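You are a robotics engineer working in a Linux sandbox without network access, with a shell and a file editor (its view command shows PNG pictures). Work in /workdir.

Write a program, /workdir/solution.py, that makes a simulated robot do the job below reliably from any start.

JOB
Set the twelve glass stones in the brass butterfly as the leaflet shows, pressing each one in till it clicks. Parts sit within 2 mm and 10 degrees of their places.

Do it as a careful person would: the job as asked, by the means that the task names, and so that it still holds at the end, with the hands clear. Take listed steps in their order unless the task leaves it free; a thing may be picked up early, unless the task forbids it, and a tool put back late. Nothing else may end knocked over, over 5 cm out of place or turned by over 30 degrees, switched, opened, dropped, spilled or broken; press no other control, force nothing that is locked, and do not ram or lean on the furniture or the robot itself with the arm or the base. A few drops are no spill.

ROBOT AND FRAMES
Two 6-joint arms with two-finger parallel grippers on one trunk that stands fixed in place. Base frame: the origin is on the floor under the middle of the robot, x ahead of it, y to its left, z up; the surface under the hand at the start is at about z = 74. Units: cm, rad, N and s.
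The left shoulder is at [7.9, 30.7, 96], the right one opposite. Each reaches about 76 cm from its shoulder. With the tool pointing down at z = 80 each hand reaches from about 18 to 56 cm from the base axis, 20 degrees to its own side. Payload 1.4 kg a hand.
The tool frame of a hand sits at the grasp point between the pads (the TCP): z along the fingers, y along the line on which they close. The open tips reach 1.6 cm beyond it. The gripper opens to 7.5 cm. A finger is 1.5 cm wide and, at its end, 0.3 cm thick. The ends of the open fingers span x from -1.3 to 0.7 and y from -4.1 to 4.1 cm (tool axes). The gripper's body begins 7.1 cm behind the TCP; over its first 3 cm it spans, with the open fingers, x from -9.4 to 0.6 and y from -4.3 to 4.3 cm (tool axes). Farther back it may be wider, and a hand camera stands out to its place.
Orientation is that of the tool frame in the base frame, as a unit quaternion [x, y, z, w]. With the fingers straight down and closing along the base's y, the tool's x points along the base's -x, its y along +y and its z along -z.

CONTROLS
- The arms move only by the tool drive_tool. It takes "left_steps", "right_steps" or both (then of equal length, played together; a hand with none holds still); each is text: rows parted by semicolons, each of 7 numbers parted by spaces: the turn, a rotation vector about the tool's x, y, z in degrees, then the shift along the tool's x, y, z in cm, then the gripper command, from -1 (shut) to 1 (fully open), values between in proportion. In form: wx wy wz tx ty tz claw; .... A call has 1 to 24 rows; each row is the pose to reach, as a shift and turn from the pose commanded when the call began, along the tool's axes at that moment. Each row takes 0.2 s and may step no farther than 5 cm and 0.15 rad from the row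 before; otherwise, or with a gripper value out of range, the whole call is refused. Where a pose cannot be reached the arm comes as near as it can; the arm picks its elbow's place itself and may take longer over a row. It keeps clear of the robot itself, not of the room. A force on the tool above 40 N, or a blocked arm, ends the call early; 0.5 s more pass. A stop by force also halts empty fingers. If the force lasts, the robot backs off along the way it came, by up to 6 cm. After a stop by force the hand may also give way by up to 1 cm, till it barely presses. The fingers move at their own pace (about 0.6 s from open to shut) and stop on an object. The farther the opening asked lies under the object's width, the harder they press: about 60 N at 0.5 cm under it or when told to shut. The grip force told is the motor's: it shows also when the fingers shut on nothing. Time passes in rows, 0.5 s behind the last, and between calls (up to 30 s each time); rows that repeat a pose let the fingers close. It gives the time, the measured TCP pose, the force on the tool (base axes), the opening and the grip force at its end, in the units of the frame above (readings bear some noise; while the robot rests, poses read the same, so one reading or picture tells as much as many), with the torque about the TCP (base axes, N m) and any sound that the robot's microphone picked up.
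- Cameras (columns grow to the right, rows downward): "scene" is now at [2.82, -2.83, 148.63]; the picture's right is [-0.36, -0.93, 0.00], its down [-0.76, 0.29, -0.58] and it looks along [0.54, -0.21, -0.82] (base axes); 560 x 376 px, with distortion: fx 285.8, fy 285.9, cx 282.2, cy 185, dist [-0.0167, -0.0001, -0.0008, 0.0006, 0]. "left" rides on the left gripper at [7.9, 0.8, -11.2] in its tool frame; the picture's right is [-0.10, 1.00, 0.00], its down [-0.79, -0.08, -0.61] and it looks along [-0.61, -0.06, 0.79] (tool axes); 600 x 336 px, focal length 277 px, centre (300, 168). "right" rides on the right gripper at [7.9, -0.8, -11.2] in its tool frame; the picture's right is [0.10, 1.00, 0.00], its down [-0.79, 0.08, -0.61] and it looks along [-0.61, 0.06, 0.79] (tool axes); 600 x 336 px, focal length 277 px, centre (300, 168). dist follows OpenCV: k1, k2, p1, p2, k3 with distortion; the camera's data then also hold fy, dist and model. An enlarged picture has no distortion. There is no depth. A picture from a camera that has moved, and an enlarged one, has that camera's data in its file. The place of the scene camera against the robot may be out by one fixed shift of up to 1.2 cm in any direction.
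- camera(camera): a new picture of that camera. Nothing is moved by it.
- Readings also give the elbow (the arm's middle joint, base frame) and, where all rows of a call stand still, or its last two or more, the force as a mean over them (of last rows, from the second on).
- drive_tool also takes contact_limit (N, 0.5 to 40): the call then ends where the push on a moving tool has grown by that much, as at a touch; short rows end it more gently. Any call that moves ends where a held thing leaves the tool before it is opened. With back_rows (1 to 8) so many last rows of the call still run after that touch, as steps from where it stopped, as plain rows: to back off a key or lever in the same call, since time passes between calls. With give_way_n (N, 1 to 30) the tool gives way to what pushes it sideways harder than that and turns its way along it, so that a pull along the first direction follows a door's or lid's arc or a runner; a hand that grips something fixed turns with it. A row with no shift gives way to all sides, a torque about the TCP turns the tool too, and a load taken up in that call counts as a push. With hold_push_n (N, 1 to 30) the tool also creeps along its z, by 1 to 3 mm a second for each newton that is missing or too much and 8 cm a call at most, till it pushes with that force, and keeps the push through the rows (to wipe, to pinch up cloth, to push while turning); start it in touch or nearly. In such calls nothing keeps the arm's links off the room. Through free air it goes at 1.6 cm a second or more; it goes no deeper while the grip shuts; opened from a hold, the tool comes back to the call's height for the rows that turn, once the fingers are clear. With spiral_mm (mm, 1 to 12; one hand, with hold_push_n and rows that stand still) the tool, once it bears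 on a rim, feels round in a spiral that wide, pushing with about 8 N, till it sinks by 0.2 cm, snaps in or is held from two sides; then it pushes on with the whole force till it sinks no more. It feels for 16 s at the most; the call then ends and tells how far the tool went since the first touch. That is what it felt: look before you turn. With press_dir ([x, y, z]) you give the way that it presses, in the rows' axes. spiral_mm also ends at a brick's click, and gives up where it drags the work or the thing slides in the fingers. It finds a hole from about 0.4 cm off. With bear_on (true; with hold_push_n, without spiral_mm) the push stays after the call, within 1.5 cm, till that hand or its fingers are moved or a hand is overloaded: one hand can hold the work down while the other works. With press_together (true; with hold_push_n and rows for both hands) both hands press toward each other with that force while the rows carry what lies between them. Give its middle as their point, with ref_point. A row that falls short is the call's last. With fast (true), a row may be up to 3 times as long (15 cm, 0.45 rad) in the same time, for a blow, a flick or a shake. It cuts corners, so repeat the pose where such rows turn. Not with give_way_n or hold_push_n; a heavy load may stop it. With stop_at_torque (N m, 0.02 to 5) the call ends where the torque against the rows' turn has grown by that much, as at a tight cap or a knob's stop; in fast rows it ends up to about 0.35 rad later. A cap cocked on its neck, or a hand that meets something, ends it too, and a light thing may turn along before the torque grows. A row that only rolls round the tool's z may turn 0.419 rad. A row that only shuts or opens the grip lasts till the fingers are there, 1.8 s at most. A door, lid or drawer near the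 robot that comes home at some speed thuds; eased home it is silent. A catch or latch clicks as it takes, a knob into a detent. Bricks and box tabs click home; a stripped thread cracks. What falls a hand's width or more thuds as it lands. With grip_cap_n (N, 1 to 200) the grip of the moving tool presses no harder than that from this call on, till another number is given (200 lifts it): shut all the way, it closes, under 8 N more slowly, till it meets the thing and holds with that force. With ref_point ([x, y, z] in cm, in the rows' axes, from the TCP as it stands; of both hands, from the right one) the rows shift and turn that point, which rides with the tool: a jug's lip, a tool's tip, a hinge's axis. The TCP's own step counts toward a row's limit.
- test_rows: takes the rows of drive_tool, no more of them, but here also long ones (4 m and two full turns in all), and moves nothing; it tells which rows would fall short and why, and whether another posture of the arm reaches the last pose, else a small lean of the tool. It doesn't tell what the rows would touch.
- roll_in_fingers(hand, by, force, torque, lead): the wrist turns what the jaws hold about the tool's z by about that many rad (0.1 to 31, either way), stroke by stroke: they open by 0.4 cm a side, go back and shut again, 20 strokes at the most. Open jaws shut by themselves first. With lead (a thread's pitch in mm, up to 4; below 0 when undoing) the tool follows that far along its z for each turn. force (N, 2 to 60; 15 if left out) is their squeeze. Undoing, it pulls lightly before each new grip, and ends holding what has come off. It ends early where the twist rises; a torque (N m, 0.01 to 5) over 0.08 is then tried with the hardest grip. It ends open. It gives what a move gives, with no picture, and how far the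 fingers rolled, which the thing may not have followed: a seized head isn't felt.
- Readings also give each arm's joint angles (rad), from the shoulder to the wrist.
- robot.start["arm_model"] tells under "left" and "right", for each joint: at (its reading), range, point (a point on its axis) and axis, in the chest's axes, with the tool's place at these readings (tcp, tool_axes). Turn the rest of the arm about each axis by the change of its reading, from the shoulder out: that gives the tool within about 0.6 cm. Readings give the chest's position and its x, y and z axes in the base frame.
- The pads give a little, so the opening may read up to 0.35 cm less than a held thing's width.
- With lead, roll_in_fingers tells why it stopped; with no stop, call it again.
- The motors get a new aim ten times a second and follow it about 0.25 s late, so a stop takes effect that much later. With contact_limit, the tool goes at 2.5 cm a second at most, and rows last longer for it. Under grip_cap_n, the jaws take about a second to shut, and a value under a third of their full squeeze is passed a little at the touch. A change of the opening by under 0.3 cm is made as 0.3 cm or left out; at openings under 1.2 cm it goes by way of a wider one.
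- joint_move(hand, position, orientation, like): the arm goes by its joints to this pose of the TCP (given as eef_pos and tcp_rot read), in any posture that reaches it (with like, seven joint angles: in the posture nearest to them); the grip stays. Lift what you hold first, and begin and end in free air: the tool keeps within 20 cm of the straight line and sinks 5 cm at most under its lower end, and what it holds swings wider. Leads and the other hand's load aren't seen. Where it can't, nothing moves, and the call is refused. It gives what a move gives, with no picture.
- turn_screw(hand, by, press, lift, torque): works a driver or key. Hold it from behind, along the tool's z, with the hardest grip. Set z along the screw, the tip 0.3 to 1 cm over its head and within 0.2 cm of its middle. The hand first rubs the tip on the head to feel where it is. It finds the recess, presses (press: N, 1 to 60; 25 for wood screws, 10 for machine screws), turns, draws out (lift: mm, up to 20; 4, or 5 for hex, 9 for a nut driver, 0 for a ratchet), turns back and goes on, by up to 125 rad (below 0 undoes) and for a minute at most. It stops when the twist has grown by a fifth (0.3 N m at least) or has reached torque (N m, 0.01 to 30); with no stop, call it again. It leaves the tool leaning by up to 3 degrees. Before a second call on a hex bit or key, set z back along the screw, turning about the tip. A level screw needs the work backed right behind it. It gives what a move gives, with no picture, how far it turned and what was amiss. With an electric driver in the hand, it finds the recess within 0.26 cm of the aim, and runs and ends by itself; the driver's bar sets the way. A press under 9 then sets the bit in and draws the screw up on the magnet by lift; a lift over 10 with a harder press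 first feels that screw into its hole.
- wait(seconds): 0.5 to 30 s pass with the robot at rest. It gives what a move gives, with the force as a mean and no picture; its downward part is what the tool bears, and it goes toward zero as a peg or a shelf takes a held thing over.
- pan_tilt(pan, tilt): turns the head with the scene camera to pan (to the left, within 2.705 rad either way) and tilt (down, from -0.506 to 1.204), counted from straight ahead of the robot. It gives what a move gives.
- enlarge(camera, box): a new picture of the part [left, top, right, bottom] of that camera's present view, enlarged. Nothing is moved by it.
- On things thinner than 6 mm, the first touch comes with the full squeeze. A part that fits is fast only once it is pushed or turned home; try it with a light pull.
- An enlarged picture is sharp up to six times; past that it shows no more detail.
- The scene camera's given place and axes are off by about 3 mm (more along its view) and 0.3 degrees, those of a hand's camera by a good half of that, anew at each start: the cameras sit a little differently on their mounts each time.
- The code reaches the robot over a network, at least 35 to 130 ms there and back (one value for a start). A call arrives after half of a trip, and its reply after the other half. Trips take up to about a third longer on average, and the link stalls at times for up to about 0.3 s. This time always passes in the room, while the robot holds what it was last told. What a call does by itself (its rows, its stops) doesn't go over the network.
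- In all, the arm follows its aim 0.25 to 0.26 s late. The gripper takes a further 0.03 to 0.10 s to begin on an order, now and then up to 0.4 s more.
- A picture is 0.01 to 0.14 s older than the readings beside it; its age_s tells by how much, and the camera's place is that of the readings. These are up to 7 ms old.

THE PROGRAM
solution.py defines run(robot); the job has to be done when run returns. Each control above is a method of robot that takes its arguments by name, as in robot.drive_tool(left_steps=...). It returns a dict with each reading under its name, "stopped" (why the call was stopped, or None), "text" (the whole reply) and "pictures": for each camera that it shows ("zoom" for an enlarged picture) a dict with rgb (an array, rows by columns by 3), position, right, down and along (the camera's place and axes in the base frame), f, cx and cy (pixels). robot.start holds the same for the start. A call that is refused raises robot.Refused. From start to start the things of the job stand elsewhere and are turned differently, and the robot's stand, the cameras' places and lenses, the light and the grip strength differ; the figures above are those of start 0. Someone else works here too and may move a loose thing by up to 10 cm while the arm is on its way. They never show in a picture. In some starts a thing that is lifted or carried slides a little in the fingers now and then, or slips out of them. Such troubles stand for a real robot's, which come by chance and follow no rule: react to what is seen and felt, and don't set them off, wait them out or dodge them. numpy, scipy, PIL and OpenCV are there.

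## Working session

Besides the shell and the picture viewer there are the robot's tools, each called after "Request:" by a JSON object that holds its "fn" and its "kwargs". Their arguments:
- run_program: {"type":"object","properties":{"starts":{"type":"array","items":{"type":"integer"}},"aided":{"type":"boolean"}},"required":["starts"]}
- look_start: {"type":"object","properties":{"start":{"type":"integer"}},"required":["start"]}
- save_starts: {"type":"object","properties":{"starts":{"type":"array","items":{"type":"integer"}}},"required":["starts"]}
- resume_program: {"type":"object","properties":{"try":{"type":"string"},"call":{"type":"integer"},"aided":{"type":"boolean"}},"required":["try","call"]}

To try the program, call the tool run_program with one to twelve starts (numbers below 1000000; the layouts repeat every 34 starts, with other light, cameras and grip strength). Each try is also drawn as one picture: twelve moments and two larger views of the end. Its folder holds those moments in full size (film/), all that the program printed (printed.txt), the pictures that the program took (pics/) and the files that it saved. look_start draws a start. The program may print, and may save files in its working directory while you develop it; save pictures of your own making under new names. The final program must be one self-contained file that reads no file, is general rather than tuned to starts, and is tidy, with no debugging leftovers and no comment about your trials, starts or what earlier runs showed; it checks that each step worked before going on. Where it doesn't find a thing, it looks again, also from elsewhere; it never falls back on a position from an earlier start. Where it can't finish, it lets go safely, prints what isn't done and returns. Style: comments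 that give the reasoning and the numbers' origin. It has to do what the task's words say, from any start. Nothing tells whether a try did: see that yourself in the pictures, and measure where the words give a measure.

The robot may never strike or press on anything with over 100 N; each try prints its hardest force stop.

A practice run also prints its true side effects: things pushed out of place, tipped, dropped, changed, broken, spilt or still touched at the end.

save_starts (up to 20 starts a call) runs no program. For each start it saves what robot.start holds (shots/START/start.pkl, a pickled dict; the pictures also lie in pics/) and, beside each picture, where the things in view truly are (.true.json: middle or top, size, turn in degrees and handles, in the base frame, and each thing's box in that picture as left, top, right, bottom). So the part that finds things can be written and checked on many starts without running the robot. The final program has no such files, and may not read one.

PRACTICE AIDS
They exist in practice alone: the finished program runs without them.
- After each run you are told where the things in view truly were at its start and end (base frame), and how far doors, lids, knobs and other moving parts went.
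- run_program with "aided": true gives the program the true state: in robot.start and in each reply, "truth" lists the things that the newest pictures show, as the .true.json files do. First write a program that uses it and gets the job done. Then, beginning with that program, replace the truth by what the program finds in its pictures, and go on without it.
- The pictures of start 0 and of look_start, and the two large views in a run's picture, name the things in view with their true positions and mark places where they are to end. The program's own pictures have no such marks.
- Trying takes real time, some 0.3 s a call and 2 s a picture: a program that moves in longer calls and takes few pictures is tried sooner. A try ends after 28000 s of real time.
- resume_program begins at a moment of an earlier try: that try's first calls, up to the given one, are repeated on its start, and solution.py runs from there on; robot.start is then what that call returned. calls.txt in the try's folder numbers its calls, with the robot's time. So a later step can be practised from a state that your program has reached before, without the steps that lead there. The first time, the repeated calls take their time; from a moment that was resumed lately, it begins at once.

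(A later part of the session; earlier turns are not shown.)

```bash
cd /workdir && cat src/10_shapes.py src/20_views.py
```

```text
import copy
import functools
import itertools

import cv2
import numpy as np
from scipy.interpolate import CubicSpline
from scipy.optimize import least_squares
from scipy.spatial.transform import Rotation

# ---------------------------------------------------------------- geometry (cm, rad)

X, Y, Z = np.eye(3)
DEG = np.pi / 180


def rot(vector):
    return Rotation.from_rotvec(vector).as_matrix()


def rotvec(matrix):
    return Rotation.from_matrix(matrix).as_rotvec()


def norm(v):
    return np.linalg.norm(v, axis=-1)


def unit(v):
    return v / np.maximum(norm(v), 1e-9)[..., None]


def dot(a, b):
    return np.sum(a * b, -1)


def ramp(value, low, high):
    """0 at low, 1 at high, linear between."""
    return np.clip((value - low) / (high - low), 0, 1)


def lifted(points, height):
    """Plane points as space points."""
    return np.c_[points, np.broadcast_to(height, len(points))]


class Pose:
    """A rigid placement; calling it maps points from the thing's frame outward."""

    def __init__(self, R=np.eye(3), p=(0, 0, 0)):
        self.R, self.p = np.array(R, float), np.array(p, float)

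    def __call__(self, points):
        return np.asarray(points) @ self.R.T + self.p

    def __matmul__(self, other):
        return Pose(self.R @ other.R, self(other.p))

    @property
    def inv(self):
        return Pose(self.R.T, -self.p @ self.R)

    def moved(self, shift):
        return Pose(self.R, self.p + shift)

    def turned(self, vector, pivot):
        R = rot(vector)
        return Pose(R @ self.R, R @ (self.p - pivot) + pivot)


def polygon(n, a, b):
    t = 2 * np.pi * np.arange(n) / n
    return np.c_[a * np.cos(t), b * np.sin(t)]


def rectangle(a, b):
    return np.array([[a, -b], [a, b], [-a, b], [-a, -b]])


def side_normals(plan):
    d = unit(np.roll(plan, -1, 0) - plan)
    return np.c_[d[:, 1], -d[:, 0]]


def grown(plan, by):
    n = side_normals(plan)
    m = np.roll(n, 1, 0)
    return plan + by * (n + m) / (1 + dot(n, m))[:, None]


# ---------------------------------------------------------------- the parts

PLANS = {'black': rectangle(.65, 1.7), 'purple': polygon(16, .8, 1.3), 'blue': polygon(16, 1.4, 1.4),
         'pink': rectangle(.9, .9), 'red': polygon(16, .9, .9), 'green': polygon(6, 1.25, 1.25),
         'white': polygon(16, .712, .712)}
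SEATS = {'black': (0, -2.75), 'purple': (0, 2.27), 'blue': (5.22, 3.27), 'pink': (9.34, 6.28),
         'red': (9.34, 2.47), 'green': (4.43, -3.55), 'white': (6.84, -6.67)}
BEZELS = [(kind, np.array([side * x, y, 0])) for kind, (x, y) in SEATS.items()
          for side in ((-1, 1) if x else (1,))]
PLATE, RIM, GAP, WALL = .42, .30, .05, .17
BORDER = np.array([
    (0, -6.42), (.35, -6.03), (.71, -5.07), (.81, -4.85), (1.21, -4.65), (1.47, -4.73), (1.7, -5.02),
    (2.44, -6.31), (3.78, -7.9), (4.72, -8.57), (6.06, -9.04), (7.01, -8.98), (7.88, -8.54),
    (8.71, -7.73), (9.27, -6.24), (9.18, -4.74), (8.5, -3.05), (7.41, -1.86), (6.65, -1.37),
    (6.29, -1.18), (6.08, -1.02), (6.12, -.43), (6.64, -.21), (7.89, .07), (9.3, .46), (10.23, .89),
    (11.35, 2.2), (11.72, 3.46), (11.9, 5.53), (11.65, 7.49), (11.07, 8.5), (10.03, 8.89),
    (8.68, 8.83), (7.08, 8.38), (4.67, 7.11), (2.55, 5.15), (1.84, 4.02), (1.56, 3.65), (1.13, 3.6),
    (.64, 4.58), (.45, 5.46), (.66, 5.87), (.47, 6.58), (0, 6.76)])
VEINS = np.array([[(1.6, 2.65), (4.02, 6.06), (7.64, 7.67)], [(6.86, 3.87), (8.54, 4.36), (11.05, 4.37)],
                  [(1.85, .26), (5.99, .75), (9.85, .86)], [(1.85, -.76), (5.53, -1.55), (8.34, -3.96)],
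                  [(2, -4.35), (3.62, -6.57), (5.66, -8.29)]])


# ---------------------------------------------------------------- pictures and edge fitting

class View:
    """A picture without distortion and the camera that took it."""

    def __init__(self, picture):
        self.rgb = np.asarray(picture['rgb'], np.float32)
        u, _, v = np.linalg.svd(np.stack([picture[k] for k in ('right', 'down', 'along')], 1))
        self.pose = Pose(u @ v, picture['position'])
        self.f = picture['f']
        self.centre = np.array([picture['cx'], picture['cy']]) - .5   # whole numbers at pixel middles
        self.size = np.array(self.rgb.shape[1::-1])
        self.ground = np.percentile(self.rgb[::8, ::8].max(-1), 60)

    def project(self, points):
        local = self.pose.inv(points)
        return self.centre + self.f * local[..., :2] / np.maximum(local[..., 2:], .1)

    def on_level(self, pixel, height):
        """The point at this height that the pixel shows."""
        ray = self.pose.R @ np.r_[(pixel - self.centre) / self.f, 1]
        return self.pose.p + ray * (height - self.pose.p[2]) / min(ray[2], -.05)

    def scale(self, points):
        """Pixels per cm at these points."""
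        return self.f / np.maximum(self.pose.inv(points)[..., 2], 1)

    def holds(self, pixels, margin=3):
        return np.all((pixels > margin) & (pixels < self.size - 1 - margin), -1)

    def sample(self, pixels):
        pixels = pixels.astype(np.float32)
        return cv2.remap(self.rgb, pixels[..., 0], pixels[..., 1], cv2.INTER_LINEAR,
                         borderMode=cv2.BORDER_REPLICATE)


class Scan:
    """Colour profiles across model edges, and the place along each where the edge really is."""

    STEPS = np.arange(-15, 16)

    def __init__(self, view, pose, points, tangents, towards, reach):
        self.view, self.points = view, points
        self.pixels = view.project(pose(points))
        along = unit(view.project(pose(points + .01 * tangents)) - self.pixels)
        across = np.c_[-along[:, 1], along[:, 0]]
        way = view.project(pose(points + .01 * towards)) - self.pixels
        self.across = across * np.where(dot(way, across) < 0, -1, 1)[:, None]
        self.scale = view.scale(pose(points))
        self.step = np.maximum(reach * self.scale, 3) / 10
        grid = self.pixels[:, None] + (self.STEPS * self.step[:, None])[..., None] * self.across[:, None]
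        spread = (np.maximum(1, .07 * self.scale)[:, None] * along)[:, None]
        self.colours = sum(view.sample(grid + k * spread) for k in (-1, -.5, 0, .5, 1)) / 5

    @staticmethod
    def rise(values):
        """The step in a profile at each of its 27 inner samples."""
        return (values[:, 4:] + values[:, 3:-1] - values[:, 1:-3] - values[:, :-4]) / 2

    def choose(self, response, merit):
        """Take the peak of response with the most merit (0 to 1); nearer ones are favoured."""
        middle = response[:, 1:-1]
        peak = (middle >= response[:, 2:]) & (middle > response[:, :-2])
        steps = self.STEPS[3:-3]
        j = np.argmax(peak * merit[:, 1:-1] * np.exp(-.5 * (steps / 9) ** 2), 1)
        i = np.arange(len(j))
        a, b, c = response[i, j], response[i, j + 1], response[i, j + 2]
        offset = (steps[j] + peak[i, j] * .5 * (a - c) / np.minimum(a - 2 * b + c, -1e-6)) * self.step
        self.found = self.pixels + offset[:, None] * self.across
        self.weight = merit[i, j + 1] * peak[i, j] * self.view.holds(self.found)
        self.merit, self.sigma = merit, np.maximum(4 * self.step, .7)
        return self

    def misses(self, pose):
        return dot(self.found - self.view.project(pose(self.points)), self.across)

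    def agreement(self, pose):
        return self.weight / (1 + (self.misses(pose) / self.sigma) ** 2)


def align(scans, pose, prior, firmness, pivot):
    """Robust Gauss-Newton steps that lay the model's edges on the found ones.

    firmness is the inverse covariance of the prior: turns, then shifts of the model's point pivot.
    """
    for _ in range(3):
        centre = pose(pivot)
        H = firmness.copy()
        g = firmness @ np.r_[rotvec(prior.R @ pose.R.T), prior(pivot) - centre]
        for scan in scans:
            view, points, miss = scan.view, pose(scan.points), scan.misses(pose)
            local = view.pose.inv(points)
            slope = np.c_[scan.across, -dot(scan.across, local[:, :2]) / local[:, 2]]
            slope = (view.f / local[:, 2:] * slope) @ view.pose.R.T
            J = np.c_[np.cross(points - centre, slope), slope]
            weight = scan.weight / (scan.sigma * (1 + (miss / scan.sigma) ** 2)) ** 2
            H += J.T @ (J * weight[:, None])
            g += J.T @ (weight * miss)
        step = np.linalg.solve(H, g)
        pose = pose.turned(step[:3], centre).moved(step[3:])
    return pose


def firm(turn, shift):
    """A prior from its standard deviations (one or three of each)."""
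    return np.diag(1 / np.r_[np.ones(3) * turn, np.ones(3) * shift] ** 2)


# ---------------------------------------------------------------- seeing the butterfly

def brassness(rgb):
    """About 0.7 on brass, 0.25 on the bead board, 0.1 or less on the table and on stones."""
    low = np.minimum(rgb[..., 0], rgb[..., 1])
    return (low - rgb[..., 2]) / (low + 15)


class Butterfly:
    """The edges of the butterfly in its own frame: outline, engraved lines and bezel walls."""

    OUTLINE, LINE, BEZEL = range(3)

    def __init__(self):
        loop = np.r_[BORDER, BORDER[-2:0:-1] * [-1, 1], BORDER[:1]]
        length = np.r_[0, np.cumsum(norm(np.diff(loop, axis=0)))]
        curve = CubicSpline(length, loop, bc_type='periodic')
        t = np.linspace(0, length[-1], 400, endpoint=False)
        self.outward = unit(curve(t, 1)) @ [[0, -1], [1, 0]]
        self.outline = curve(t) + .26 * self.outward
        lines, across = [curve(t)], [self.outward]
        for vein in np.r_[VEINS, VEINS * [-1, 1]]:
            for a, b in zip(vein, vein[1:]):
                lines.append(np.linspace(a, b, int(norm(b - a) / .25))[1:-1])
                across.append(np.tile(unit(b - a) @ [[0, -1], [1, 0]], (len(lines[-1]), 1)))
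        self.lines, self.across = np.concatenate(lines), np.concatenate(across)
        self.walls = []
        for kind, seat in BEZELS:
            inner = grown(PLANS[kind], GAP) + seat[:2]
            count = -(-24 // len(inner))
            share = ((np.arange(count) + .5) / count)[:, None]
            faces = [(plan[:, None] * (1 - share) + np.roll(plan, -1, 0)[:, None] * share).reshape(-1, 2)
                     for plan in (inner, grown(inner, WALL))]
            self.walls.append((inner, *faces, np.repeat(side_normals(inner), count, 0)))

    def edges(self, eye, fine):
        """Points, plane normals, ways to the brighter side and sorts of the edges seen from eye."""
        parts = []

        def add(sort, points, height, normals, towards, keep=slice(None)):
            parts.append([a[keep] for a in (lifted(points, height), normals, towards,
                                            np.full(len(points), sort))])

        # The plate's edge is rounded: its silhouette lies low on the near side, high on the far.
        near = dot(unit(eye[:2] - self.outline), self.outward)
        add(self.OUTLINE, self.outline, -.17 - .1 * near, self.outward, lifted(-self.outward, 0))
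        if fine:
            add(self.LINE, self.lines, 0, self.across, lifted(self.across, 0))
            for plan, inner, outer, normals in self.walls:
                # A wall shows as a dark band: its outer face on the near side, its inner on the far.
                near = dot(eye[:2] - outer, normals) > 0
                foot = np.where(near[:, None], outer, inner)
                over = foot + (eye[:2] - foot) * RIM / eye[2]
                wide = np.abs(dot(over - foot, normals)) > .05
                sides = side_normals(plan)
                clear = near | np.all(over @ sides.T < dot(sides, plan) - .03, 1)
                up = np.tile(Z, (len(foot), 1))
                add(self.BEZEL, foot, RIM, normals, up, wide)
                add(self.BEZEL, foot, 0, normals, -up, wide & clear)
        return [np.concatenate(a) for a in zip(*parts)]

    def scan(self, view, pose, reach):
        points, normals, towards, sort = self.edges(pose.inv(view.pose.p), reach < .3)
        keep = view.holds(view.project(pose(points)), -reach * 20) & (view.pose.inv(pose(points))[:, 2] > 4)
        if not keep.any():
            return None
        sort = sort[keep, None]
        scan = Scan(view, pose, points[keep], np.cross(Z, lifted(normals[keep], 0)), towards[keep], reach)
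        brass, light = brassness(scan.colours), np.log(scan.colours[..., 0] + 15)
        before, after = brass[:, :-4], brass[:, 4:]
        # The black fingers against brass must not pass for the outline.
        lit = scan.colours[:, :-4].min(-1) > .3 * scan.colours[:, 4:, 1]
        outline = Scan.rise(np.clip(brass, .1, .65)) / .55 * lit * (after > .35)
        sides = np.pad(light, ((0, 0), (2, 2)), 'edge')
        line = 4 * (np.minimum(sides[:, :-8], sides[:, 8:]) - light[:, 2:-2])
        response = np.where(sort == self.LINE, line, 2 * Scan.rise(light))
        merit = ramp(response, .06, .5) * (np.minimum(before, after) > .35)
        response = np.where(sort == self.LINE, -light[:, 2:-2], response)
        scan.sort = sort[:, 0]
        return scan.choose(np.where(sort == self.OUTLINE, outline, response),
                           np.where(sort == self.OUTLINE, ramp(outline, .1, .4) * (.3 if reach < .2 else 1), merit))

    def fit(self, views, pose, reaches, firmness, pivot=np.zeros(3)):
        """The pose that suits the views, searched within ever smaller reaches, and its support."""
        prior, scans = pose, []
        for reach in reaches:
            scans = [s for s in (self.scan(view, pose, reach) for view in views) if s]
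            pose = align(scans, pose, prior, firmness, pivot)
        return pose, sum(s.agreement(pose).sum() for s in scans), scans
```

```bash
cd /workdir && cat src/30_stones.py src/35_fingers.py src/36_chart.py; cat dev/x0.py dev/x5.py mk.sh dev/t35.py dev/brief.sh dev/show.sh
```

```text
# ---------------------------------------------------------------- seeing the stones

# Every stone has the same profile, measured in close pictures: (height, share of the full plan).
TALL = 1.4
TIERS = [(0, .88), (.14, 1), (.98, 1), (1.23, .84), (TALL, .56)]
MIDDLE = Z * TALL / 2
# Hue and its spread (degrees), then the saturations between which a pixel comes to count as coloured.
HUES = {'blue': (222, 32, .2, .4), 'purple': (290, 40, .15, .3), 'pink': (343, 26, .18, .3),
        'red': (0, 20, .4, .55), 'green': (120, 55, .18, .33)}


def likeness(kind, rgb, ground):
    """How much each pixel looks like this kind of stone (0 to 1); ground is the surroundings' brightness."""
    hue, strength, value = np.moveaxis(cv2.cvtColor(np.float32(rgb), cv2.COLOR_RGB2HSV), -1, 0)
    if kind == 'black':
        return ramp(value / ground, .7, .45) * ramp(strength, .75, .5)
    if kind == 'white':
        return ramp(strength, .5, .3) * ramp(value / ground, .4, .7)
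    middle, width, pale, strong = HUES[kind]
    return ramp(np.abs((hue - middle + 180) % 360 - 180), width, .6 * width) * ramp(strength, pale, strong)


def contrast(rgb):
    """Colours on a log scale, so that a step counts alike in light and shade; the offset tames the grain."""
    return 1.36 * np.log(rgb + 60)


class Shape:
    """A stone's shape, its origin in the middle of its flat foot, and the ways to find it in a view.

    Glass takes on the look of its surroundings, so the pose comes from the edges between facets.
    """

    def __init__(self, kind):
        self.kind, self.plan = kind, PLANS[kind]
        n = len(self.plan)
        self.period = 2 * np.pi / (2 if kind in ('black', 'purple') else n)
        self.twins = [Pose(rot(Z * turn)) for turn in np.arange(0, 6.28, self.period)]
        self.corners = np.concatenate([lifted(self.plan * size, z) for z, size in TIERS])
        self.radius = norm(self.plan).max()
        # Where the pads can take it: across opposite sides; the oval only across its two axes.
        self.sides = lifted(side_normals(rectangle(1, 1) if kind == 'purple' else self.plan), 0)
        top = len(self.corners) - n
        faces = [list(range(n))[::-1], list(range(top, top + n))]
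        faces += [[t + i, t + (i + 1) % n, t + n + (i + 1) % n, t + n + i]
                  for t in range(0, top, n) for i in range(n)]
        a, b, c = self.corners[[f[:3] for f in faces]].transpose(1, 0, 2)
        self.normals = unit(np.cross(b - a, c - a))
        self.levels = dot(self.normals, a)
        edges = {}
        for k, face in enumerate(faces):
            for ends in zip(face, face[1:] + face[:1]):
                edges.setdefault(tuple(sorted(ends)), []).append(k)
        self.ends, self.faces = self.corners[list(edges)], np.array(list(edges.values()))
        span = self.ends[:, 1] - self.ends[:, 0]
        counts = np.maximum(np.round(norm(span) / .28), 1).astype(int)
        self.edge = np.repeat(np.arange(len(span)), counts)
        share = np.concatenate([(np.arange(k) + .5) / k for k in counts])
        self.points = self.ends[self.edge, 0] + share[:, None] * span[self.edge]
        self.tangents = unit(span)[self.edge]

    def width(self, direction):
        return np.ptp(self.corners @ direction)

    def facing(self, eye):
        """For each edge, how many of its two faces look at eye: 1 on the silhouette, 2 inside it."""
        return (self.normals @ eye > self.levels)[self.faces].sum(1)

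    def scan(self, view, pose, reach, shown):
        seen = self.facing(pose.inv(view.pose.p))[self.edge]
        keep = (seen == 1 if reach > .2 else seen > 0) & shown   # from afar, inner edges only mislead
        outward = self.normals[self.faces[self.edge[keep]]].sum(1)
        scan = Scan(view, pose, self.points[keep], self.tangents[keep], outward, reach)
        scan.silhouette = seen[keep] == 1
        step = norm(Scan.rise(contrast(scan.colours)))
        like = likeness(self.kind, scan.colours, view.ground)
        inside = np.maximum.accumulate(like[:, ::-1], 1)[:, ::-1]
        bounds = .5 + .5 * inside[:, :-4] - .4 * like[:, 4:] * (self.kind != 'white')
        return scan.choose(step, ramp(step, .02, .2) ** .5 * np.where(scan.silhouette[:, None], bounds, .6))

    def fit(self, view, pose, reaches, firmness, shown=True):
        """The pose near this one that suits the view, and a score: about 1 if true, under 0.4 by chance.

        The score is the edge strength right on the model's edges less that beside them.
        """
        prior = pose
        for reach in reaches:
            pose = align([self.scan(view, pose, reach, shown)], pose, prior, firmness, MIDDLE)
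        scan = self.scan(view, pose, .12, shown)
        merit = np.maximum(scan.merit[:, 1:-1], .8 * np.maximum(scan.merit[:, 2:], scan.merit[:, :-2]))
        gain = merit[:, 12] - merit[:, np.r_[4:9, 16:21]].mean(1)
        return pose, np.sum(gain * view.holds(scan.pixels)) / max(scan.silhouette.sum(), 8)

    def colour(self, view, pose):
        """How much of the stone's inner part, lying like this, has the stone's colour."""
        pixels = view.project(pose(self.points * .8 + MIDDLE * .2))
        return likeness(self.kind, view.sample(pixels[None]), view.ground).mean()

    def rated(self, view, fit):
        """A fit with its score lowered where it takes in the ground beside the stone."""
        return fit[0], fit[1] * ramp(self.colour(view, fit[0]), 0, .9)

    def refit(self, view, pose):
        """The pose and score in a new view, whose place may be some millimetres out against the last one's."""
        shifts = np.random.default_rng(0).normal(0, .2, (12, 3))
        fits = [self.fit(view, pose, (.4, .3, .2, .12, .08, .06), firm(.08, .5))]
        fits += [self.fit(view, pose.moved(shift), (.2, .12, .08, .06), firm(.04, .3)) for shift in shifts]
        return max((self.rated(view, fit) for fit in fits), key=lambda fit: fit[1] + .1 * (fit[0] is fits[0][0]))

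    def attitudes(self):
        """Orientations by their tilt, close enough together for a fit to do the rest."""
        turns = np.linspace(0, self.period, round(self.period / (11 * DEG)), endpoint=False)
        for tilt, count in ((0, 1), (16, 6), (32, 10), (50, 12), (70, 14), (90, 20), (135, 8), (180, 1)):
            yield [rot(Z * heading) @ rot(Y * tilt * DEG) @ rot(Z * turn)
                   for heading in np.linspace(0, 2 * np.pi, count, endpoint=False) for turn in turns]

    def template(self, view, pose, zoom):
        """The stone as edge directions and area, drawn round its middle with zoom times the view's scale."""
        half = int((self.radius + .8) * view.scale(pose(MIDDLE)) * zoom)
        image = np.zeros((2 * half + 1, 2 * half + 1, 3), np.float32)
        ends = (view.project(pose(self.ends)) - view.project(pose(MIDDLE))) * zoom + half
        seen = self.facing(pose.inv(view.pose.p))
        d = ends[:, 1] - ends[:, 0]
        angle = 2 * np.arctan2(d[:, 0], -d[:, 1])
        for sort, weight in ((2, .25), (1, 1)):
            for (a, b), t in zip(np.int32(ends[seen == sort] * 16), angle[seen == sort]):
                cv2.line(image, a, b, (weight * np.cos(t), weight * np.sin(t), 0), 1, cv2.LINE_8, 4)
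        area = np.zeros(image.shape[:2], np.float32)
        cv2.fillConvexPoly(area, cv2.convexHull(np.int32(ends.reshape(-1, 2) * 16)), 1, cv2.LINE_8, 4)
        ring = cv2.dilate(area, np.ones((5, 5))) - area
        image[..., :2] /= norm(d[seen == 1]).sum()
        image[..., 2] = (area / area.sum() - ring / ring.sum()) * (.3 if self.kind == 'white' else 1)
        return image

    def evidence(self, rgb):
        """What templates are matched with: the direction (doubled) of colour edges, and the likeness."""
        smooth = cv2.GaussianBlur(contrast(rgb), (0, 0), .8)
        gx, gy = (cv2.Sobel(smooth, -1, *axes) / 8 for axes in ((1, 0), (0, 1)))
        power = dot(gx, gx) + dot(gy, gy) + .03 ** 2
        return np.dstack([(dot(gx, gx) - dot(gy, gy)) / power, 2 * dot(gx, gy) / power,
                          likeness(self.kind, rgb, np.percentile(rgb.max(-1), 60))]).astype(np.float32)

    def guesses(self, view, near, within, fineness):
        """The three best template matches of each tilt, at fineness pixels a cm."""
        pixel, zoom = view.project(near), fineness / view.scale(near)
        side = 2 * int((within + self.radius + .85) * fineness) + 3
        warp = np.c_[np.eye(2) * zoom, side // 2 - pixel * zoom]
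        evidence = self.evidence(cv2.warpAffine(cv2.GaussianBlur(view.rgb, (0, 0), .35 / zoom), warp,
                                                (side, side), borderMode=cv2.BORDER_REPLICATE))
        for attitudes in self.attitudes():
            matches = []
            for R in attitudes:
                template = self.template(view, Pose(R, near - R @ MIDDLE), zoom)
                match = cv2.matchTemplate(evidence, template, cv2.TM_CCORR)
                _, best, _, place = cv2.minMaxLoc(match)
                middle = view.on_level(pixel + (np.array(place) - len(match) // 2) / zoom, near[2])
                matches.append((best, Pose(R, middle - R @ MIDDLE)))
            yield from (pose for _, pose in sorted(matches, key=lambda match: -match[0])[:3])

    def find(self, view, near, within):
        """The pose and score of a stone whose middle is within so many cm of near, however it lies.

        Reflections make many false fits, so the best ones are shaken and turned over to see if they hold.
        """
        def rank(fit):
            return -fit[1] - .03 * (fit[0].R[2, 2] > .995)

        fits, chance, loose = [], np.random.default_rng(0), firm(.15, [1, 1, .5])
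        for fineness in (12, 20):
            for pose in self.guesses(view, near, within, fineness):
                fits += [self.rated(view, self.fit(view, pose, reaches, loose))
                         for reaches in ((.3, .21, .15, .1, .07), (.15, .1, .07))]
            for i in range(40):
                pose = sorted(fits, key=rank)[chance.integers(1 + (40 - i) // 5)][0]
                if i % 5 == 4:
                    pose = pose @ Pose(rot(np.pi * (X, Y)[i % 2]), TALL * Z)
                pose = pose.turned(chance.normal(0, .1, 3), pose(MIDDLE))
                pose = pose.moved(view.pose.R @ chance.normal(0, [.07, .07, .5]))
                fits.append(self.rated(view, self.fit(view, pose, (.18, .12, .08, .07), loose)))
            near, within = min(fits, key=rank)[0](MIDDLE), .35
        return min(fits, key=rank)


# ---------------------------------------------------------------- seeing the fingers

TIP = np.array([.65, 0, 1.6])   # the corner of the finger's end on the camera's side (tool frame)


def see_fingers(views, width):
    """The tool's true pose in the frame of these hand views, from the dark outline of the fingertips."""
    points, tangents, outward = [], [], []
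    for side in (-1, 1):
        back = np.linspace([TIP[0], width / 2 + .31, 1.2], [TIP[0], width / 2 + .66, -1.1], 12)
        end = np.linspace([TIP[0], width / 2 + .06, 1.39], [TIP[0], width / 2 + .18, 1.39], 6)
        for line, out in ((back, side * Y), (end, Z)):
            points += list(line * [1, side, 1])
            tangents += [unit(line[1] - line[0]) * [1, side, 1]] * len(line)
            outward += [out] * len(line)
    pose = Pose()
    for reach in (.5, .4, .3, .15, .1):
        scans = [Scan(view, pose, *map(np.array, (points, tangents, outward)), reach) for view in views]
        for scan in scans:
            light = scan.colours.mean(-1)
            step = Scan.rise(light)
            scan.choose(step, ramp(step / (light[:, :-4] + 20), .1, .6))
        pose = align(scans, pose, Pose(), firm(.001, .25), TIP)
    return pose


# ---------------------------------------------------------------- seeing the table as a whole

FINE = 6   # cells a cm; the smallest stone is then 8 cells wide
# The chart covers what the hands can reach on the table before the robot.
CORNER = np.array([12, -58])
CELLS = CORNER + np.stack(np.meshgrid(np.arange(70 * FINE), np.arange(104 * FINE), indexing='ij'), -1) / FINE
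BOARD, BOARD_DEPTH = .8, 11.5   # the bead board's thickness, and its flat top from front to back


def disc(radius):
    side = 2 * int(radius * FINE) + 1
    return cv2.getStructuringElement(cv2.MORPH_ELLIPSE, (side, side))


def paint(chart, outline, value):
    cv2.fillPoly(chart, [np.int32((outline[:, 1::-1] - CORNER[::-1]) * FINE * 16)], value, cv2.LINE_8, 4)
    return chart


def read_chart(chart, points):
    index = np.clip(np.int32((points[..., :2] - CORNER) * FINE + .5), 0, np.array(chart.shape[:2]) - 1)
    return chart[index[..., 0], index[..., 1]]


def from_above(views, height):
    """The level at this height, each cell taken from the view that shows it best; black where none does."""
    points = np.dstack([CELLS, np.full(CELLS.shape[:2], height)])
    rgb, best = np.zeros(points.shape, np.float32), np.zeros(points.shape[:2])
    for view in views:
        pixels = view.project(points)
        fineness = view.scale(points) * view.holds(pixels, 5)
        better = fineness > best
        rgb[better], best[better] = view.sample(pixels)[better], fineness[better]
    return rgb


class Chart:
    """The table from above: masks of its top, the bare part, the bead board and the other things."""

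    def __init__(self, views, level, outline):
        self.level = level
        wings = paint(np.zeros(CELLS.shape[:2], np.uint8), outline, 1)
        rgb = from_above(views, level + BOARD / 2)
        self.find_surfaces(rgb, wings)
        self.bare = self.table | self.board | cv2.dilate(wings, disc(.5))
        # The table's top runs from its near edge to the back of the chart.
        self.top = paint(np.zeros_like(wings), cv2.convexHull(np.float32(np.r_[CELLS[self.bare > 0], CELLS[-1]]))[:, 0], 1)
        # Whatever is thicker than a stone with its shadow is another thing, and so is all that hangs on it.
        rest = cv2.morphologyEx(cv2.erode(self.top, disc(1)) & ~self.bare, cv2.MORPH_OPEN, disc(.35))
        labels = cv2.connectedComponents(rest)[1]
        self.things = np.uint8(np.isin(labels, labels[cv2.erode(rest, disc(2.2)) > 0]))
        # Up to 2 cm of a thing's border are only its shadow: as grey as the table, but darker.
        tint = np.log((rgb + 1) / self.grey)
        shade, ground = np.uint8((np.ptp(tint, axis=-1) < .15) & (np.abs(tint[..., 1] + .4) < .5)), self.table
        for _ in range(2 * FINE):
            ground = ground | cv2.dilate(ground, disc(1 / FINE)) & shade
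        solid = cv2.morphologyEx(self.things & ~ground, cv2.MORPH_CLOSE, disc(.35))
        # From outside in, a thing is a tray's or box's edge (2 cm high), then as tall as the candles
        # (7.4 cm). Only the leaflets, which reach to the back, stand taller.
        inside = cv2.distanceTransform(cv2.morphologyEx(solid, cv2.MORPH_OPEN, disc(1.5)), cv2.DIST_L2, 5) / FINE
        self.heights = np.float32(np.interp(inside, [0, .2, 1.3, 1.6], [0, 2, 2, 8]))
        self.heights[(inside > 0) & np.isin(labels, labels[-2 * FINE])] = 30

    def find_surfaces(self, rgb, wings):
        """Table and board are even patches between edges.

        The table is the largest patch that is nearly grey, with others of its colour; paper is brighter,
        and the board is both brighter and yellower.
        """
        smooth = cv2.GaussianBlur(contrast(cv2.medianBlur(rgb, 5)), (0, 0), 1)
        edge = np.sqrt(sum(dot(g, g) for g in (cv2.Sobel(smooth, -1, *axes) / 8 for axes in ((1, 0), (0, 1)))))
        even = cv2.morphologyEx(np.uint8((edge < .03) & (rgb.max(-1) > 70)), cv2.MORPH_OPEN, disc(.5))
        _, labels, stats, _ = cv2.connectedComponentsWithStats(even, connectivity=4)
        patches = [(labels == i, np.median(rgb[labels == i], 0)) for i in np.argsort(-stats[1:, -1]) + 1
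                   if stats[i, -1] > 2 * FINE ** 2]
        self.grey = next((colour for _, colour in patches if colour.min() > .75 * colour.max()), np.full(3, 150.))
        table, scraps, board = np.zeros((3, *even.shape), np.uint8)
        for mask, colour in patches:
            red, green, blue = np.log(colour / self.grey)
            area = mask.sum() / FINE ** 2
            if abs(red - blue) < .08 and abs(green - blue) < .06 and -.3 < green < .1:
                (table if area > 200 else scraps)[mask] = 1
            elif .13 < red - blue < .45 and .08 < green - blue < .3 and red > 0 and area > 150:
                # The robot's own front may hide the board's near part, so it is drawn from its far side.
                a, b = sorted(cv2.boxPoints(cv2.minAreaRect(np.float32(CELLS[mask]))), key=lambda p: p[0])[2:]
                depth = unit(a - b)[::-1] * [1, -1] * np.sign(b[1] - a[1]) * (BOARD_DEPTH - .5)
                paint(board, np.array([a, b, b + depth, a + depth]), 1)
        # Scraps count only where the board or the butterfly can have cut them off.
        table |= scraps & (cv2.dilate(board, disc(6)) | cv2.dilate(wings, disc(2)))
        self.table, self.board = cv2.dilate(table, disc(.35)), cv2.dilate(board, disc(.35))

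    def blobs(self, views):
        """Places that stand out like a stone, as (strength from 0 to 1, kind, place), the strongest first."""
        rgb = from_above(views, self.level + 1) * self.grey.mean() / self.grey
        weight = self.table + np.float32(1e-3)
        ground = cv2.GaussianBlur(np.float32(rgb.min(-1)) * weight, (0, 0), 4 * FINE) / cv2.GaussianBlur(weight, (0, 0), 4 * FINE)
        # A stone has bare ground round it, unlike its picture in the leaflet or a figure on the tray.
        room = cv2.filter2D(np.float32(self.bare), -1, disc(4) / disc(4).sum()) > .25
        trust = np.where(self.things, .5, 1) * room * cv2.dilate(self.top, disc(1))
        found = []
        for kind, plan in PLANS.items():
            like = np.float32(likeness(kind, rgb, self.grey.mean()))
            if kind == 'white':
                like *= ramp(rgb.min(-1) / np.maximum(ground, 1), 1.05, 1.25)
            core, radius = disc(.7 * norm(plan).mean() ** .5), norm(plan).max()
            ring = disc(radius + .7 + 4 / FINE) - np.pad(disc(radius + .7), 4)
            strength = cv2.filter2D(like, -1, core / core.sum()) - 2 * cv2.filter2D(like, -1, ring / ring.sum())
            strength = cv2.GaussianBlur(strength, (0, 0), .25 * FINE)
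            peaks = (strength * trust > .2) & (strength == cv2.dilate(strength, disc(1.3)))
            found += [(value, kind, place) for value, place in zip((strength * trust)[peaks], CELLS[peaks])]
        # One place holds one stone. Pale colours and highlights also look white, so white yields to them.
        kept = []
        for blob in sorted(found, key=lambda blob: -blob[0] * (.5 if blob[1] == 'white' else 1)):
            if all(norm(blob[2] - other[2]) > 1.3 for other in kept):
                kept.append(blob)
        return sorted(kept, key=lambda blob: -blob[0])


def hand_points(closed, opening):
    """Points on the fingers, wherever they are between these widths, and on the rest of the hand."""
    fingers = []
    for back in (0, .4, .8, 1.3, 2, 3, 4.2, 5.6, 7.1):
        for x in np.linspace(TIP[0], -.55 - 1.02 * back, 3 + int(back)):
            fingers += [(x, side * y / 2, TIP[2] - back) for side in (-1, 1)
                        for y in (closed, opening, opening + .6 + .3 * back)]
    return np.array(fingers)


# The gripper's body as the robot's data give it, with the wrist behind it, and the camera as a ball.
# Leaning the hand till it touches the table shows 1 cm more on the body's far side and 1.8 cm round the lens.
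HAND_BODY = np.array([(x, y, z) for x in np.linspace(-10.4, .6, 5) for y in np.linspace(-4.3, 4.3, 5)
                      for z in (-7.1, -10.1, -14, -19)]
                     + [np.array([7.9, 0, -11.2]) + 1.8 * np.array([np.cos(t) * r, 2 * y, np.sin(t) * r])
                        for t in np.arange(0, 6.2, np.pi / 6) for y, r in ((-.7, .85), (0, 1), (.7, .85))])


class Relief:
    """Heights over the chart: as seen, widened for the doubt about where things stand, and only the sure ones."""

    def __init__(self, known, guessed):
        self.exact = np.maximum(known, guessed)
        self.near, self.wide = cv2.dilate(self.exact, disc(.55)), cv2.dilate(self.exact, disc(1.4))
        self.sure = np.maximum(known, cv2.erode(guessed, disc(1)))

    def cost(self, pose, fingers):
        """What it costs to have the hand here: nothing with room to spare, infinity if it would touch."""
        fingers, body = pose(fingers), pose(HAND_BODY)
        sure, tight, roomy = (fingers[:, 2] - read_chart(chart, fingers) for chart in (self.sure, self.exact, self.near))
        above = self.room(body)
        if sure.min() < .1 or above < .3:
            return np.inf
        return (2 * ramp(roomy.min(), .15, -.1) + ramp(tight.min(), .2, .1) + 3 * np.sum(tight < .1) ** .5
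                + ramp(above, 1.5, .3))

    def room(self, points):
        return (points[:, 2] - read_chart(self.wide, points)).min()

    def error(self, points):
        """How much too high the points of a resting stone must have been measured."""
        most, least = ((points[:, 2] - read_chart(chart, points)).min()
                       for chart in (cv2.erode(self.sure, disc(.55)), self.near))
        return np.clip(np.clip(0, least, most), -1, 1)

import pickle
np.set_printoptions(precision=2,suppress=True,linewidth=160)
class Log:
    def __init__(s,robot): s.r=robot; s.start=robot.start; s.Refused=robot.Refused; s.log=[]; s.n=0; s.truth=robot.start.get('truth')
    def __getattr__(s,name):
        f=getattr(s.r,name)
        def g(**k):
            r=f(**k); s.n+=1
            if r.get('pictures'): s.truth=r.get('truth')
            s.log.append((name,k,{a:b for a,b in r.items() if a!='pictures'},list(r.get('pictures',{}))))
            e=extra(r)
            e=[x for x in e if not x.startswith(('stops so far','heard: snap'))]
            if e and name=='drive_tool': print('   >>',s.n,e)
            return r
        return g
    def save(s): pickle.dump(s.log,open('log.pkl','wb'))
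def extra(r): return [l for l in r['text'].split('\n') if l and not l.startswith(('left_','right_','chest','head','time_s','right joints','left joints'))]
def near(T,name,p):
    c=[t for t in T if name in t['name']]
    return min(c,key=lambda t:np.linalg.norm(np.array(t['centre'])[:2]-np.array(p)[:2])) if c else None
def kind_of(t): return [k for k in PLANS if k in t['name']][0]
ROBOT=None
def note(*a): print('#%d'%(ROBOT.n if ROBOT else 0),*a)
def rel(a,b):
    d=a.inv@b; return '%s rot %s'%((b(MIDDLE)-a(MIDDLE)).round(2),(rotvec(b.R@a.R.T)/DEG).round(0))
def truth(B,kind,p):
    t=near(ROBOT.truth or [],kind+' stone',p) if ROBOT else None
    return 'TRUE %s %d'%(np.array(t['centre']),t['tilt']) if t else ''
def run(robot):
    global ROBOT
    import time,traceback
    ROBOT=robot=Log(robot); t0=time.time(); job=Job(robot)
    try: job.run()
    except Exception: traceback.print_exc(file=__import__('sys').stdout)
    finally: robot.save()
    print('.\n'*12+'END done',len(job.done),'calls',robot.n,'real %d'%(time.time()-t0),'cpu %d'%time.process_time())
cd /workdir; cat src/*.py dev/x0.py dev/$1.py > solution.py; python3 -c "import ast;ast.parse(open('solution.py').read())"
from fake import *
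import re,collections,os,sys
num=lambda s:np.array([float(x) for x in re.findall(r'-?\d+\.\d*',s)])
shapes={k:Shape(k) for k in PLANS}
for d in sys.argv[2:]:
    pm=picmap(d); cnt=collections.Counter()
    for l in open(d+'/printed.txt'):
        m=re.search(r'#(\d+) +found (\w+) (\[.*?\]) tilt (\d+) score (\S+).*TRUE (\[.*?\]) (\d+)',l)
        if not m or not re.search(sys.argv[1],l): continue
        cnt[m[2],m[6]]+=1
        if cnt[m[2],m[6]]>9: continue
        v=View(load(pm[int(m[1])])); sh=shapes[m[2]]
        T,sc=sh.find(v,num(m[6]),1.8); print(d[5:],m[1],m[2],'was',m[4],m[5],'now %.0f %.2f col %.2f'%(tilt_of(T.R),sc,sh.colour(v,T)),'true',m[7],flush=True)
for d in runs/$1*; do echo "#### $d"; grep -a 'afresh\|>>\|attempt [1-9]\|clicked False\|no seating\|put down\|clearing\|span\|drag\|off home\|Traceback\|Error\|Not done\|All twelve\|END\|brass' $d/printed.txt | cut -c1-150; done
# compact view of a run's print
for d in "$@"; do echo "#### $d"; grep -v '  stone \|butterfly 0\|^\.$' runs/$d/printed.txt | cut -c1-170; done
```

```bash
cd /workdir && grep -an '' runs/015_start27/printed.txt | grep -av '  stone \|butterfly 0\|:\.$' | awk -F'#' '{split($2,a," "); if (a[1]+0>2960 || a[1]+0<130) print}' | cut -c1-170 | head -120
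```

```text
14:#16 == bezel 0 black
15:#16 span 64.8 -> 61.1 [-1.  0.  0.] turn -15 ['green', 'black', 'white']
16:#27 calibrated right 5 [-0.1  0.3  0.3 -0.7 -0.9  0.9] [-0.38  0.52 -0.33] [ 0.23  0.01 -0.36] 1.6
17:#30  found green [46.99  2.34 74.25] tilt 0 score 0.87 colour 1.00 TRUE [47.2  2.  74.7] 0
18:#31   grasp cost 6.6 lean 20 q [ 0.63  1.08  1.03  0.82  0.29 -0.89] width 2.2
19:#34   again [ 0.08 -0.22 -0.14] tilt 1 score 0.96
20:#38   width 2.04 [-0.08 -0.03  0.07]
21:#40   held [ 0.03 -0.01 -0.14] rot [0. 1. 0.] score 1.37
22:#41   put down at [40.   -6.   74.76] lean 20 tilt 1 cost 0.7
23:#51  found black [48.   -1.28 73.88] tilt 176 score 0.76 colour 1.00 TRUE [47.9 -1.5 74.7] 180
24:#52   grasp cost 19.9 lean 40 q [ 0.72  0.88  1.56  0.26 -0.54  0.82] width 3.4
25:#56   again [-0.23  0.18  0.07] tilt 172 score 0.21
26:#56  found black [47.57 -0.99 73.85] tilt 40 score 0.80 colour 0.75 TRUE [47.9 -1.5 74.7] 180
27:#57   grasp cost 7.1 lean 40 q [ 0.59  0.77  1.85 -0.17  0.05 -0.06] width 3.4
28:#61   again [-0.01  0.04 -0.04] tilt 41 score 0.04
29:#61  found black [47.39 -1.61 73.63] tilt 50 score 0.61 colour 0.99 TRUE [47.9 -1.5 74.7] 180
30:#62   grasp cost 8.2 lean 8 q [ 0.54  1.15  0.93  1.05 -0.12  1.4 ] width 1.3
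31:#66   again [-0.07 -0.08 -0.01] tilt 52 score 0.04
32:#66  found black [48.08 -1.51 74.  ] tilt 6 score 0.73 colour 1.00 TRUE [47.9 -1.5 74.7] 180
33:Looking afresh: the views of the black stone disagree.
47:#82 span 64.8 -> 61.1 [-1.  0.  0.] turn -15 ['black', 'white']
48:#86  found black [47.9  -0.96 73.89] tilt 178 score 0.79 colour 1.00 TRUE [47.9 -1.5 74.7] 180
49:#87   grasp cost 20.2 lean 40 q [ 0.73  0.9   1.51  0.33 -0.57  0.89] width 3.4
50:#90   again [-0.28 -0.25 -0.24] tilt 178 score 0.33
51:#90  found black [46.65 -0.99 74.19] tilt 31 score 0.59 colour 0.70 TRUE [47.9 -1.5 74.7] 180
52:#91   grasp cost 6.5 lean 12 q [ 0.6   1.09  1.02  0.88 -0.12  0.66] width 3.4
53:#95   again [-0.17  0.04 -0.13] tilt 31 score 0.16
54:#95  found black [47.81 -1.18 74.03] tilt 177 score 0.85 colour 1.00 TRUE [47.9 -1.5 74.7] 180
55:#96   grasp cost 19.6 lean 40 q [ 0.72  0.87  1.56  0.27 -0.54  0.83] width 3.4
56:#100   again [-0.04  0.06 -0.07] tilt 172 score 0.22
57:#100  found black [46.76 -1.01 74.16] tilt 30 score 0.61 colour 0.73 TRUE [47.9 -1.5 74.7] 180
58:Looking afresh: the views of the black stone disagree.
72:#116 span 64.8 -> 61.1 [-1.  0.  0.] turn -15 ['black', 'white']
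73:#120  found black [47.87 -1.05 73.89] tilt 176 score 0.77 colour 1.00 TRUE [47.9 -1.5 74.7] 180
74:#121   grasp cost 19.9 lean 40 q [ 0.72  0.88  1.55  0.27 -0.54  0.82] width 3.4
75:#124   again [-0.14 -0.09 -0.26] tilt 178 score 0.28
76:#124  found black [47.61 -1.09 73.79] tilt 94 score 0.60 colour 0.75 TRUE [47.9 -1.5 74.7] 180
77:#125   grasp cost 15.5 lean 12 q [ 0.59  1.12  0.98  0.87 -0.11  0.61] width 3.4
78:#129   again [ 0.38 -0.04 -0.19] tilt 93 score 0.07
79:#129  found black [47.9  -1.22 73.97] tilt 176 score 0.80 colour 1.00 TRUE [47.9 -1.5 74.7] 180
83:Looking afresh: the views of the black stone disagree.
108:Looking afresh: the views of the black stone disagree.
133:Looking afresh: the views of the black stone disagree.
158:Looking afresh: the views of the black stone disagree.
183:Looking afresh: the views of the black stone disagree.
208:Looking afresh: the views of the black stone disagree.
233:Looking afresh: the views of the black stone disagree.
258:Looking afresh: the views of the black stone disagree.
283:Looking afresh: the views of the black stone disagree.
308:Looking afresh: the views of the black stone disagree.
333:Looking afresh: the views of the black stone disagree.
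358:Looking afresh: the views of the black stone disagree.
384:Looking afresh: the views of the black stone disagree.
409:Looking afresh: the views of the black stone disagree.
434:Looking afresh: the views of the black stone disagree.
467:Looking afresh: the views of the black stone disagree.
492:Looking afresh: the views of the black stone disagree.
517:Looking afresh: the views of the black stone disagree.
542:Looking afresh: the views of the black stone disagree.
567:Looking afresh: the views of the black stone disagree.
592:Looking afresh: the views of the black stone disagree.
617:Looking afresh: the views of the black stone disagree.
642:Looking afresh: the views of the black stone disagree.
667:Looking afresh: the views of the black stone disagree.
692:Looking afresh: the views of the black stone disagree.
717:Looking afresh: the views of the black stone disagree.
743:Looking afresh: the views of the black stone disagree.
768:Looking afresh: the views of the black stone disagree.
793:Looking afresh: the views of the black stone disagree.
818:Looking afresh: the views of the black stone disagree.
843:Looking afresh: the views of the black stone disagree.
865:Looking afresh: the black stone is not where it was seen.
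890:Looking afresh: the views of the black stone disagree.
915:Looking afresh: the views of the black stone disagree.
940:Looking afresh: the views of the black stone disagree.
965:Looking afresh: the views of the black stone disagree.
990:Looking afresh: the views of the black stone disagree.
1015:Looking afresh: the views of the black stone disagree.
1040:Looking afresh: the views of the black stone disagree.
1065:Looking afresh: the views of the black stone disagree.
1091:Looking afresh: the views of the black stone disagree.
1116:Looking afresh: the views of the black stone disagree.
1141:Looking afresh: the views of the black stone disagree.
1166:Looking afresh: the views of the black stone disagree.
1191:Looking afresh: the views of the black stone disagree.
1216:Looking afresh: the views of the black stone disagree.
1241:Looking afresh: the views of the black stone disagree.
1266:Looking afresh: the views of the black stone disagree.
1291:Looking afresh: the views of the black stone disagree.
1313:Looking afresh: the black stone is not where it was seen.
1338:Looking afresh: the views of the black stone disagree.
1363:Looking afresh: the views of the black stone disagree.
1388:Looking afresh: the views of the black stone disagree.
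1413:Looking afresh: the views of the black stone disagree.
1439:Looking afresh: the views of the black stone disagree.
1464:Looking afresh: the views of the black stone disagree.
1489:Looking afresh: the views of the black stone disagree.
1514:Looking afresh: the views of the black stone disagree.
1539:Looking afresh: the views of the black stone disagree.
1564:Looking afresh: the views of the black stone disagree.
1589:Looking afresh: the views of the black stone disagree.
1614:Looking afresh: the views of the black stone disagree.
1639:Looking afresh: the views of the black stone disagree.
1664:Looking afresh: the views of the black stone disagree.
1689:Looking afresh: the views of the black stone disagree.
1714:Looking afresh: the views of the black stone disagree.
1739:Looking afresh: the views of the black stone disagree.
1764:Looking afresh: the views of the black stone disagree.
1790:Looking afresh: the views of the black stone disagree.
1815:Looking afresh: the views of the black stone disagree.
1985:#2961   held [0. 0. 0.] rot [0. 0. 0.] score 1.26
1986:#2961   sight 694 [ 0.02 -0.23  0.  ] [ 0. -0. -0.]
1987:#2965    press 10 True [-0.5, 0.8, 12.4] [-0.31 -0.23 -0.01]
1988:#2966   attempt 0 clicked True
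1995:#2983 == bezel 0 black
1996:#2987  found black [ 47.99 -19.92  74.41] tilt 0 score 0.77 colour 0.99 TRUE [ 48.3 -20.2  74.7] 180
1997:#2988   grasp cost 1.3 lean 44 q [ 0.22  0.57  2.27 -0.46  0.03 -0.02] width 1.3
1998:#2991   again [ 0.16  0.02 -0.14] tilt 1 score 0.58
1999:#2991  found black [ 46.91 -20.57  73.91] tilt 87 score 0.48 colour 1.00 TRUE [ 48.3 -20.2  74.7] 180
2000:#2992   grasp cost 9.0 lean 40 q [ 0.03  0.83  1.61  0.71  0.71 -1.61] width 3.4
```

```bash
cd /workdir && cat dev/t17.py dev/t25.py dev/fake.py dev/S.py; ls runs | tail -30
```

```text
import sys; sys.path.insert(0,'dev')
from util import *
ims=[]
for a in sys.argv[1:]:
    d,n=a.split(':'); pm=picmap('runs/'+d); n=min(pm,key=lambda k:abs(k-int(n))); ims.append(text(load(pm[n])['rgb'],'%s %d'%(d,n)))
sheet(ims,2 if len(ims)<7 else 3,'v/a.png')
from fake import *
J=surveyed('runs/013_start4',930); J.done=set(range(12))-{11}; J.survey(); st=J.loose[0]; st.middle=np.array([36.07,18.55,74.18])
R=J.relief(st); im=cv2.applyColorMap(np.uint8(np.clip((R.exact-J.level)*25,0,255)),cv2.COLORMAP_JET)
cv2.circle(im,tuple(int(v) for v in ((st.middle[:2]-CORNER)*FINE)[::-1]),4,(255,255,255),1)
cv2.imwrite('v/a.png',im[::-1,::-1]); print(np.unique(R.exact-J.level))
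for a in J.arms: print(sorted(o[0] for o in J.grasps(a,st,Pose(p=st.middle-MIDDLE),11))[:3])
import sys; sys.path.insert(0,'dev')
from util import *
import S; from S import *
S.note=lambda *a:print(*a); S.truth=lambda *a:''; S.rel=lambda *a:''
class Fake:
    Refused=KeyError
    def __init__(s,start=0): s.start=pickle.load(open(f'shots/{start}/start.pkl','rb'))
    def test_rows(s,**k): return {'text':'ok'}
def surveyed(d,n):
    """the job after the survey whose butterfly zoom is call n"""
    pm=picmap(d); J=Job(Fake()); pics=iter([View(load(pm[k])) for k in sorted(pm) if n-1<=k<n+14])
    J.look=lambda *a:next(pics); J.lens=1
    for a in J.arms: a.parked=a.calibrated=True
    return J
import glob as _g
for _f in sorted(_g.glob('/workdir/src/*.py')): exec(compile(open(_f).read(),_f,'exec'))
009_start9
010_start17
010_start5
010_start9
011_start1
011_start20
011_start22
011_start7
012_start0
012_start10
012_start13
012_start16
012_start19
012_start26
012_start27
012_start3
012_start5
012_start6
012_start8
012_start9
013_start4
014_start0
014_start16
014_start26
015_start0
015_start27
015_start3
015_start9
016_start3
016_start37
```

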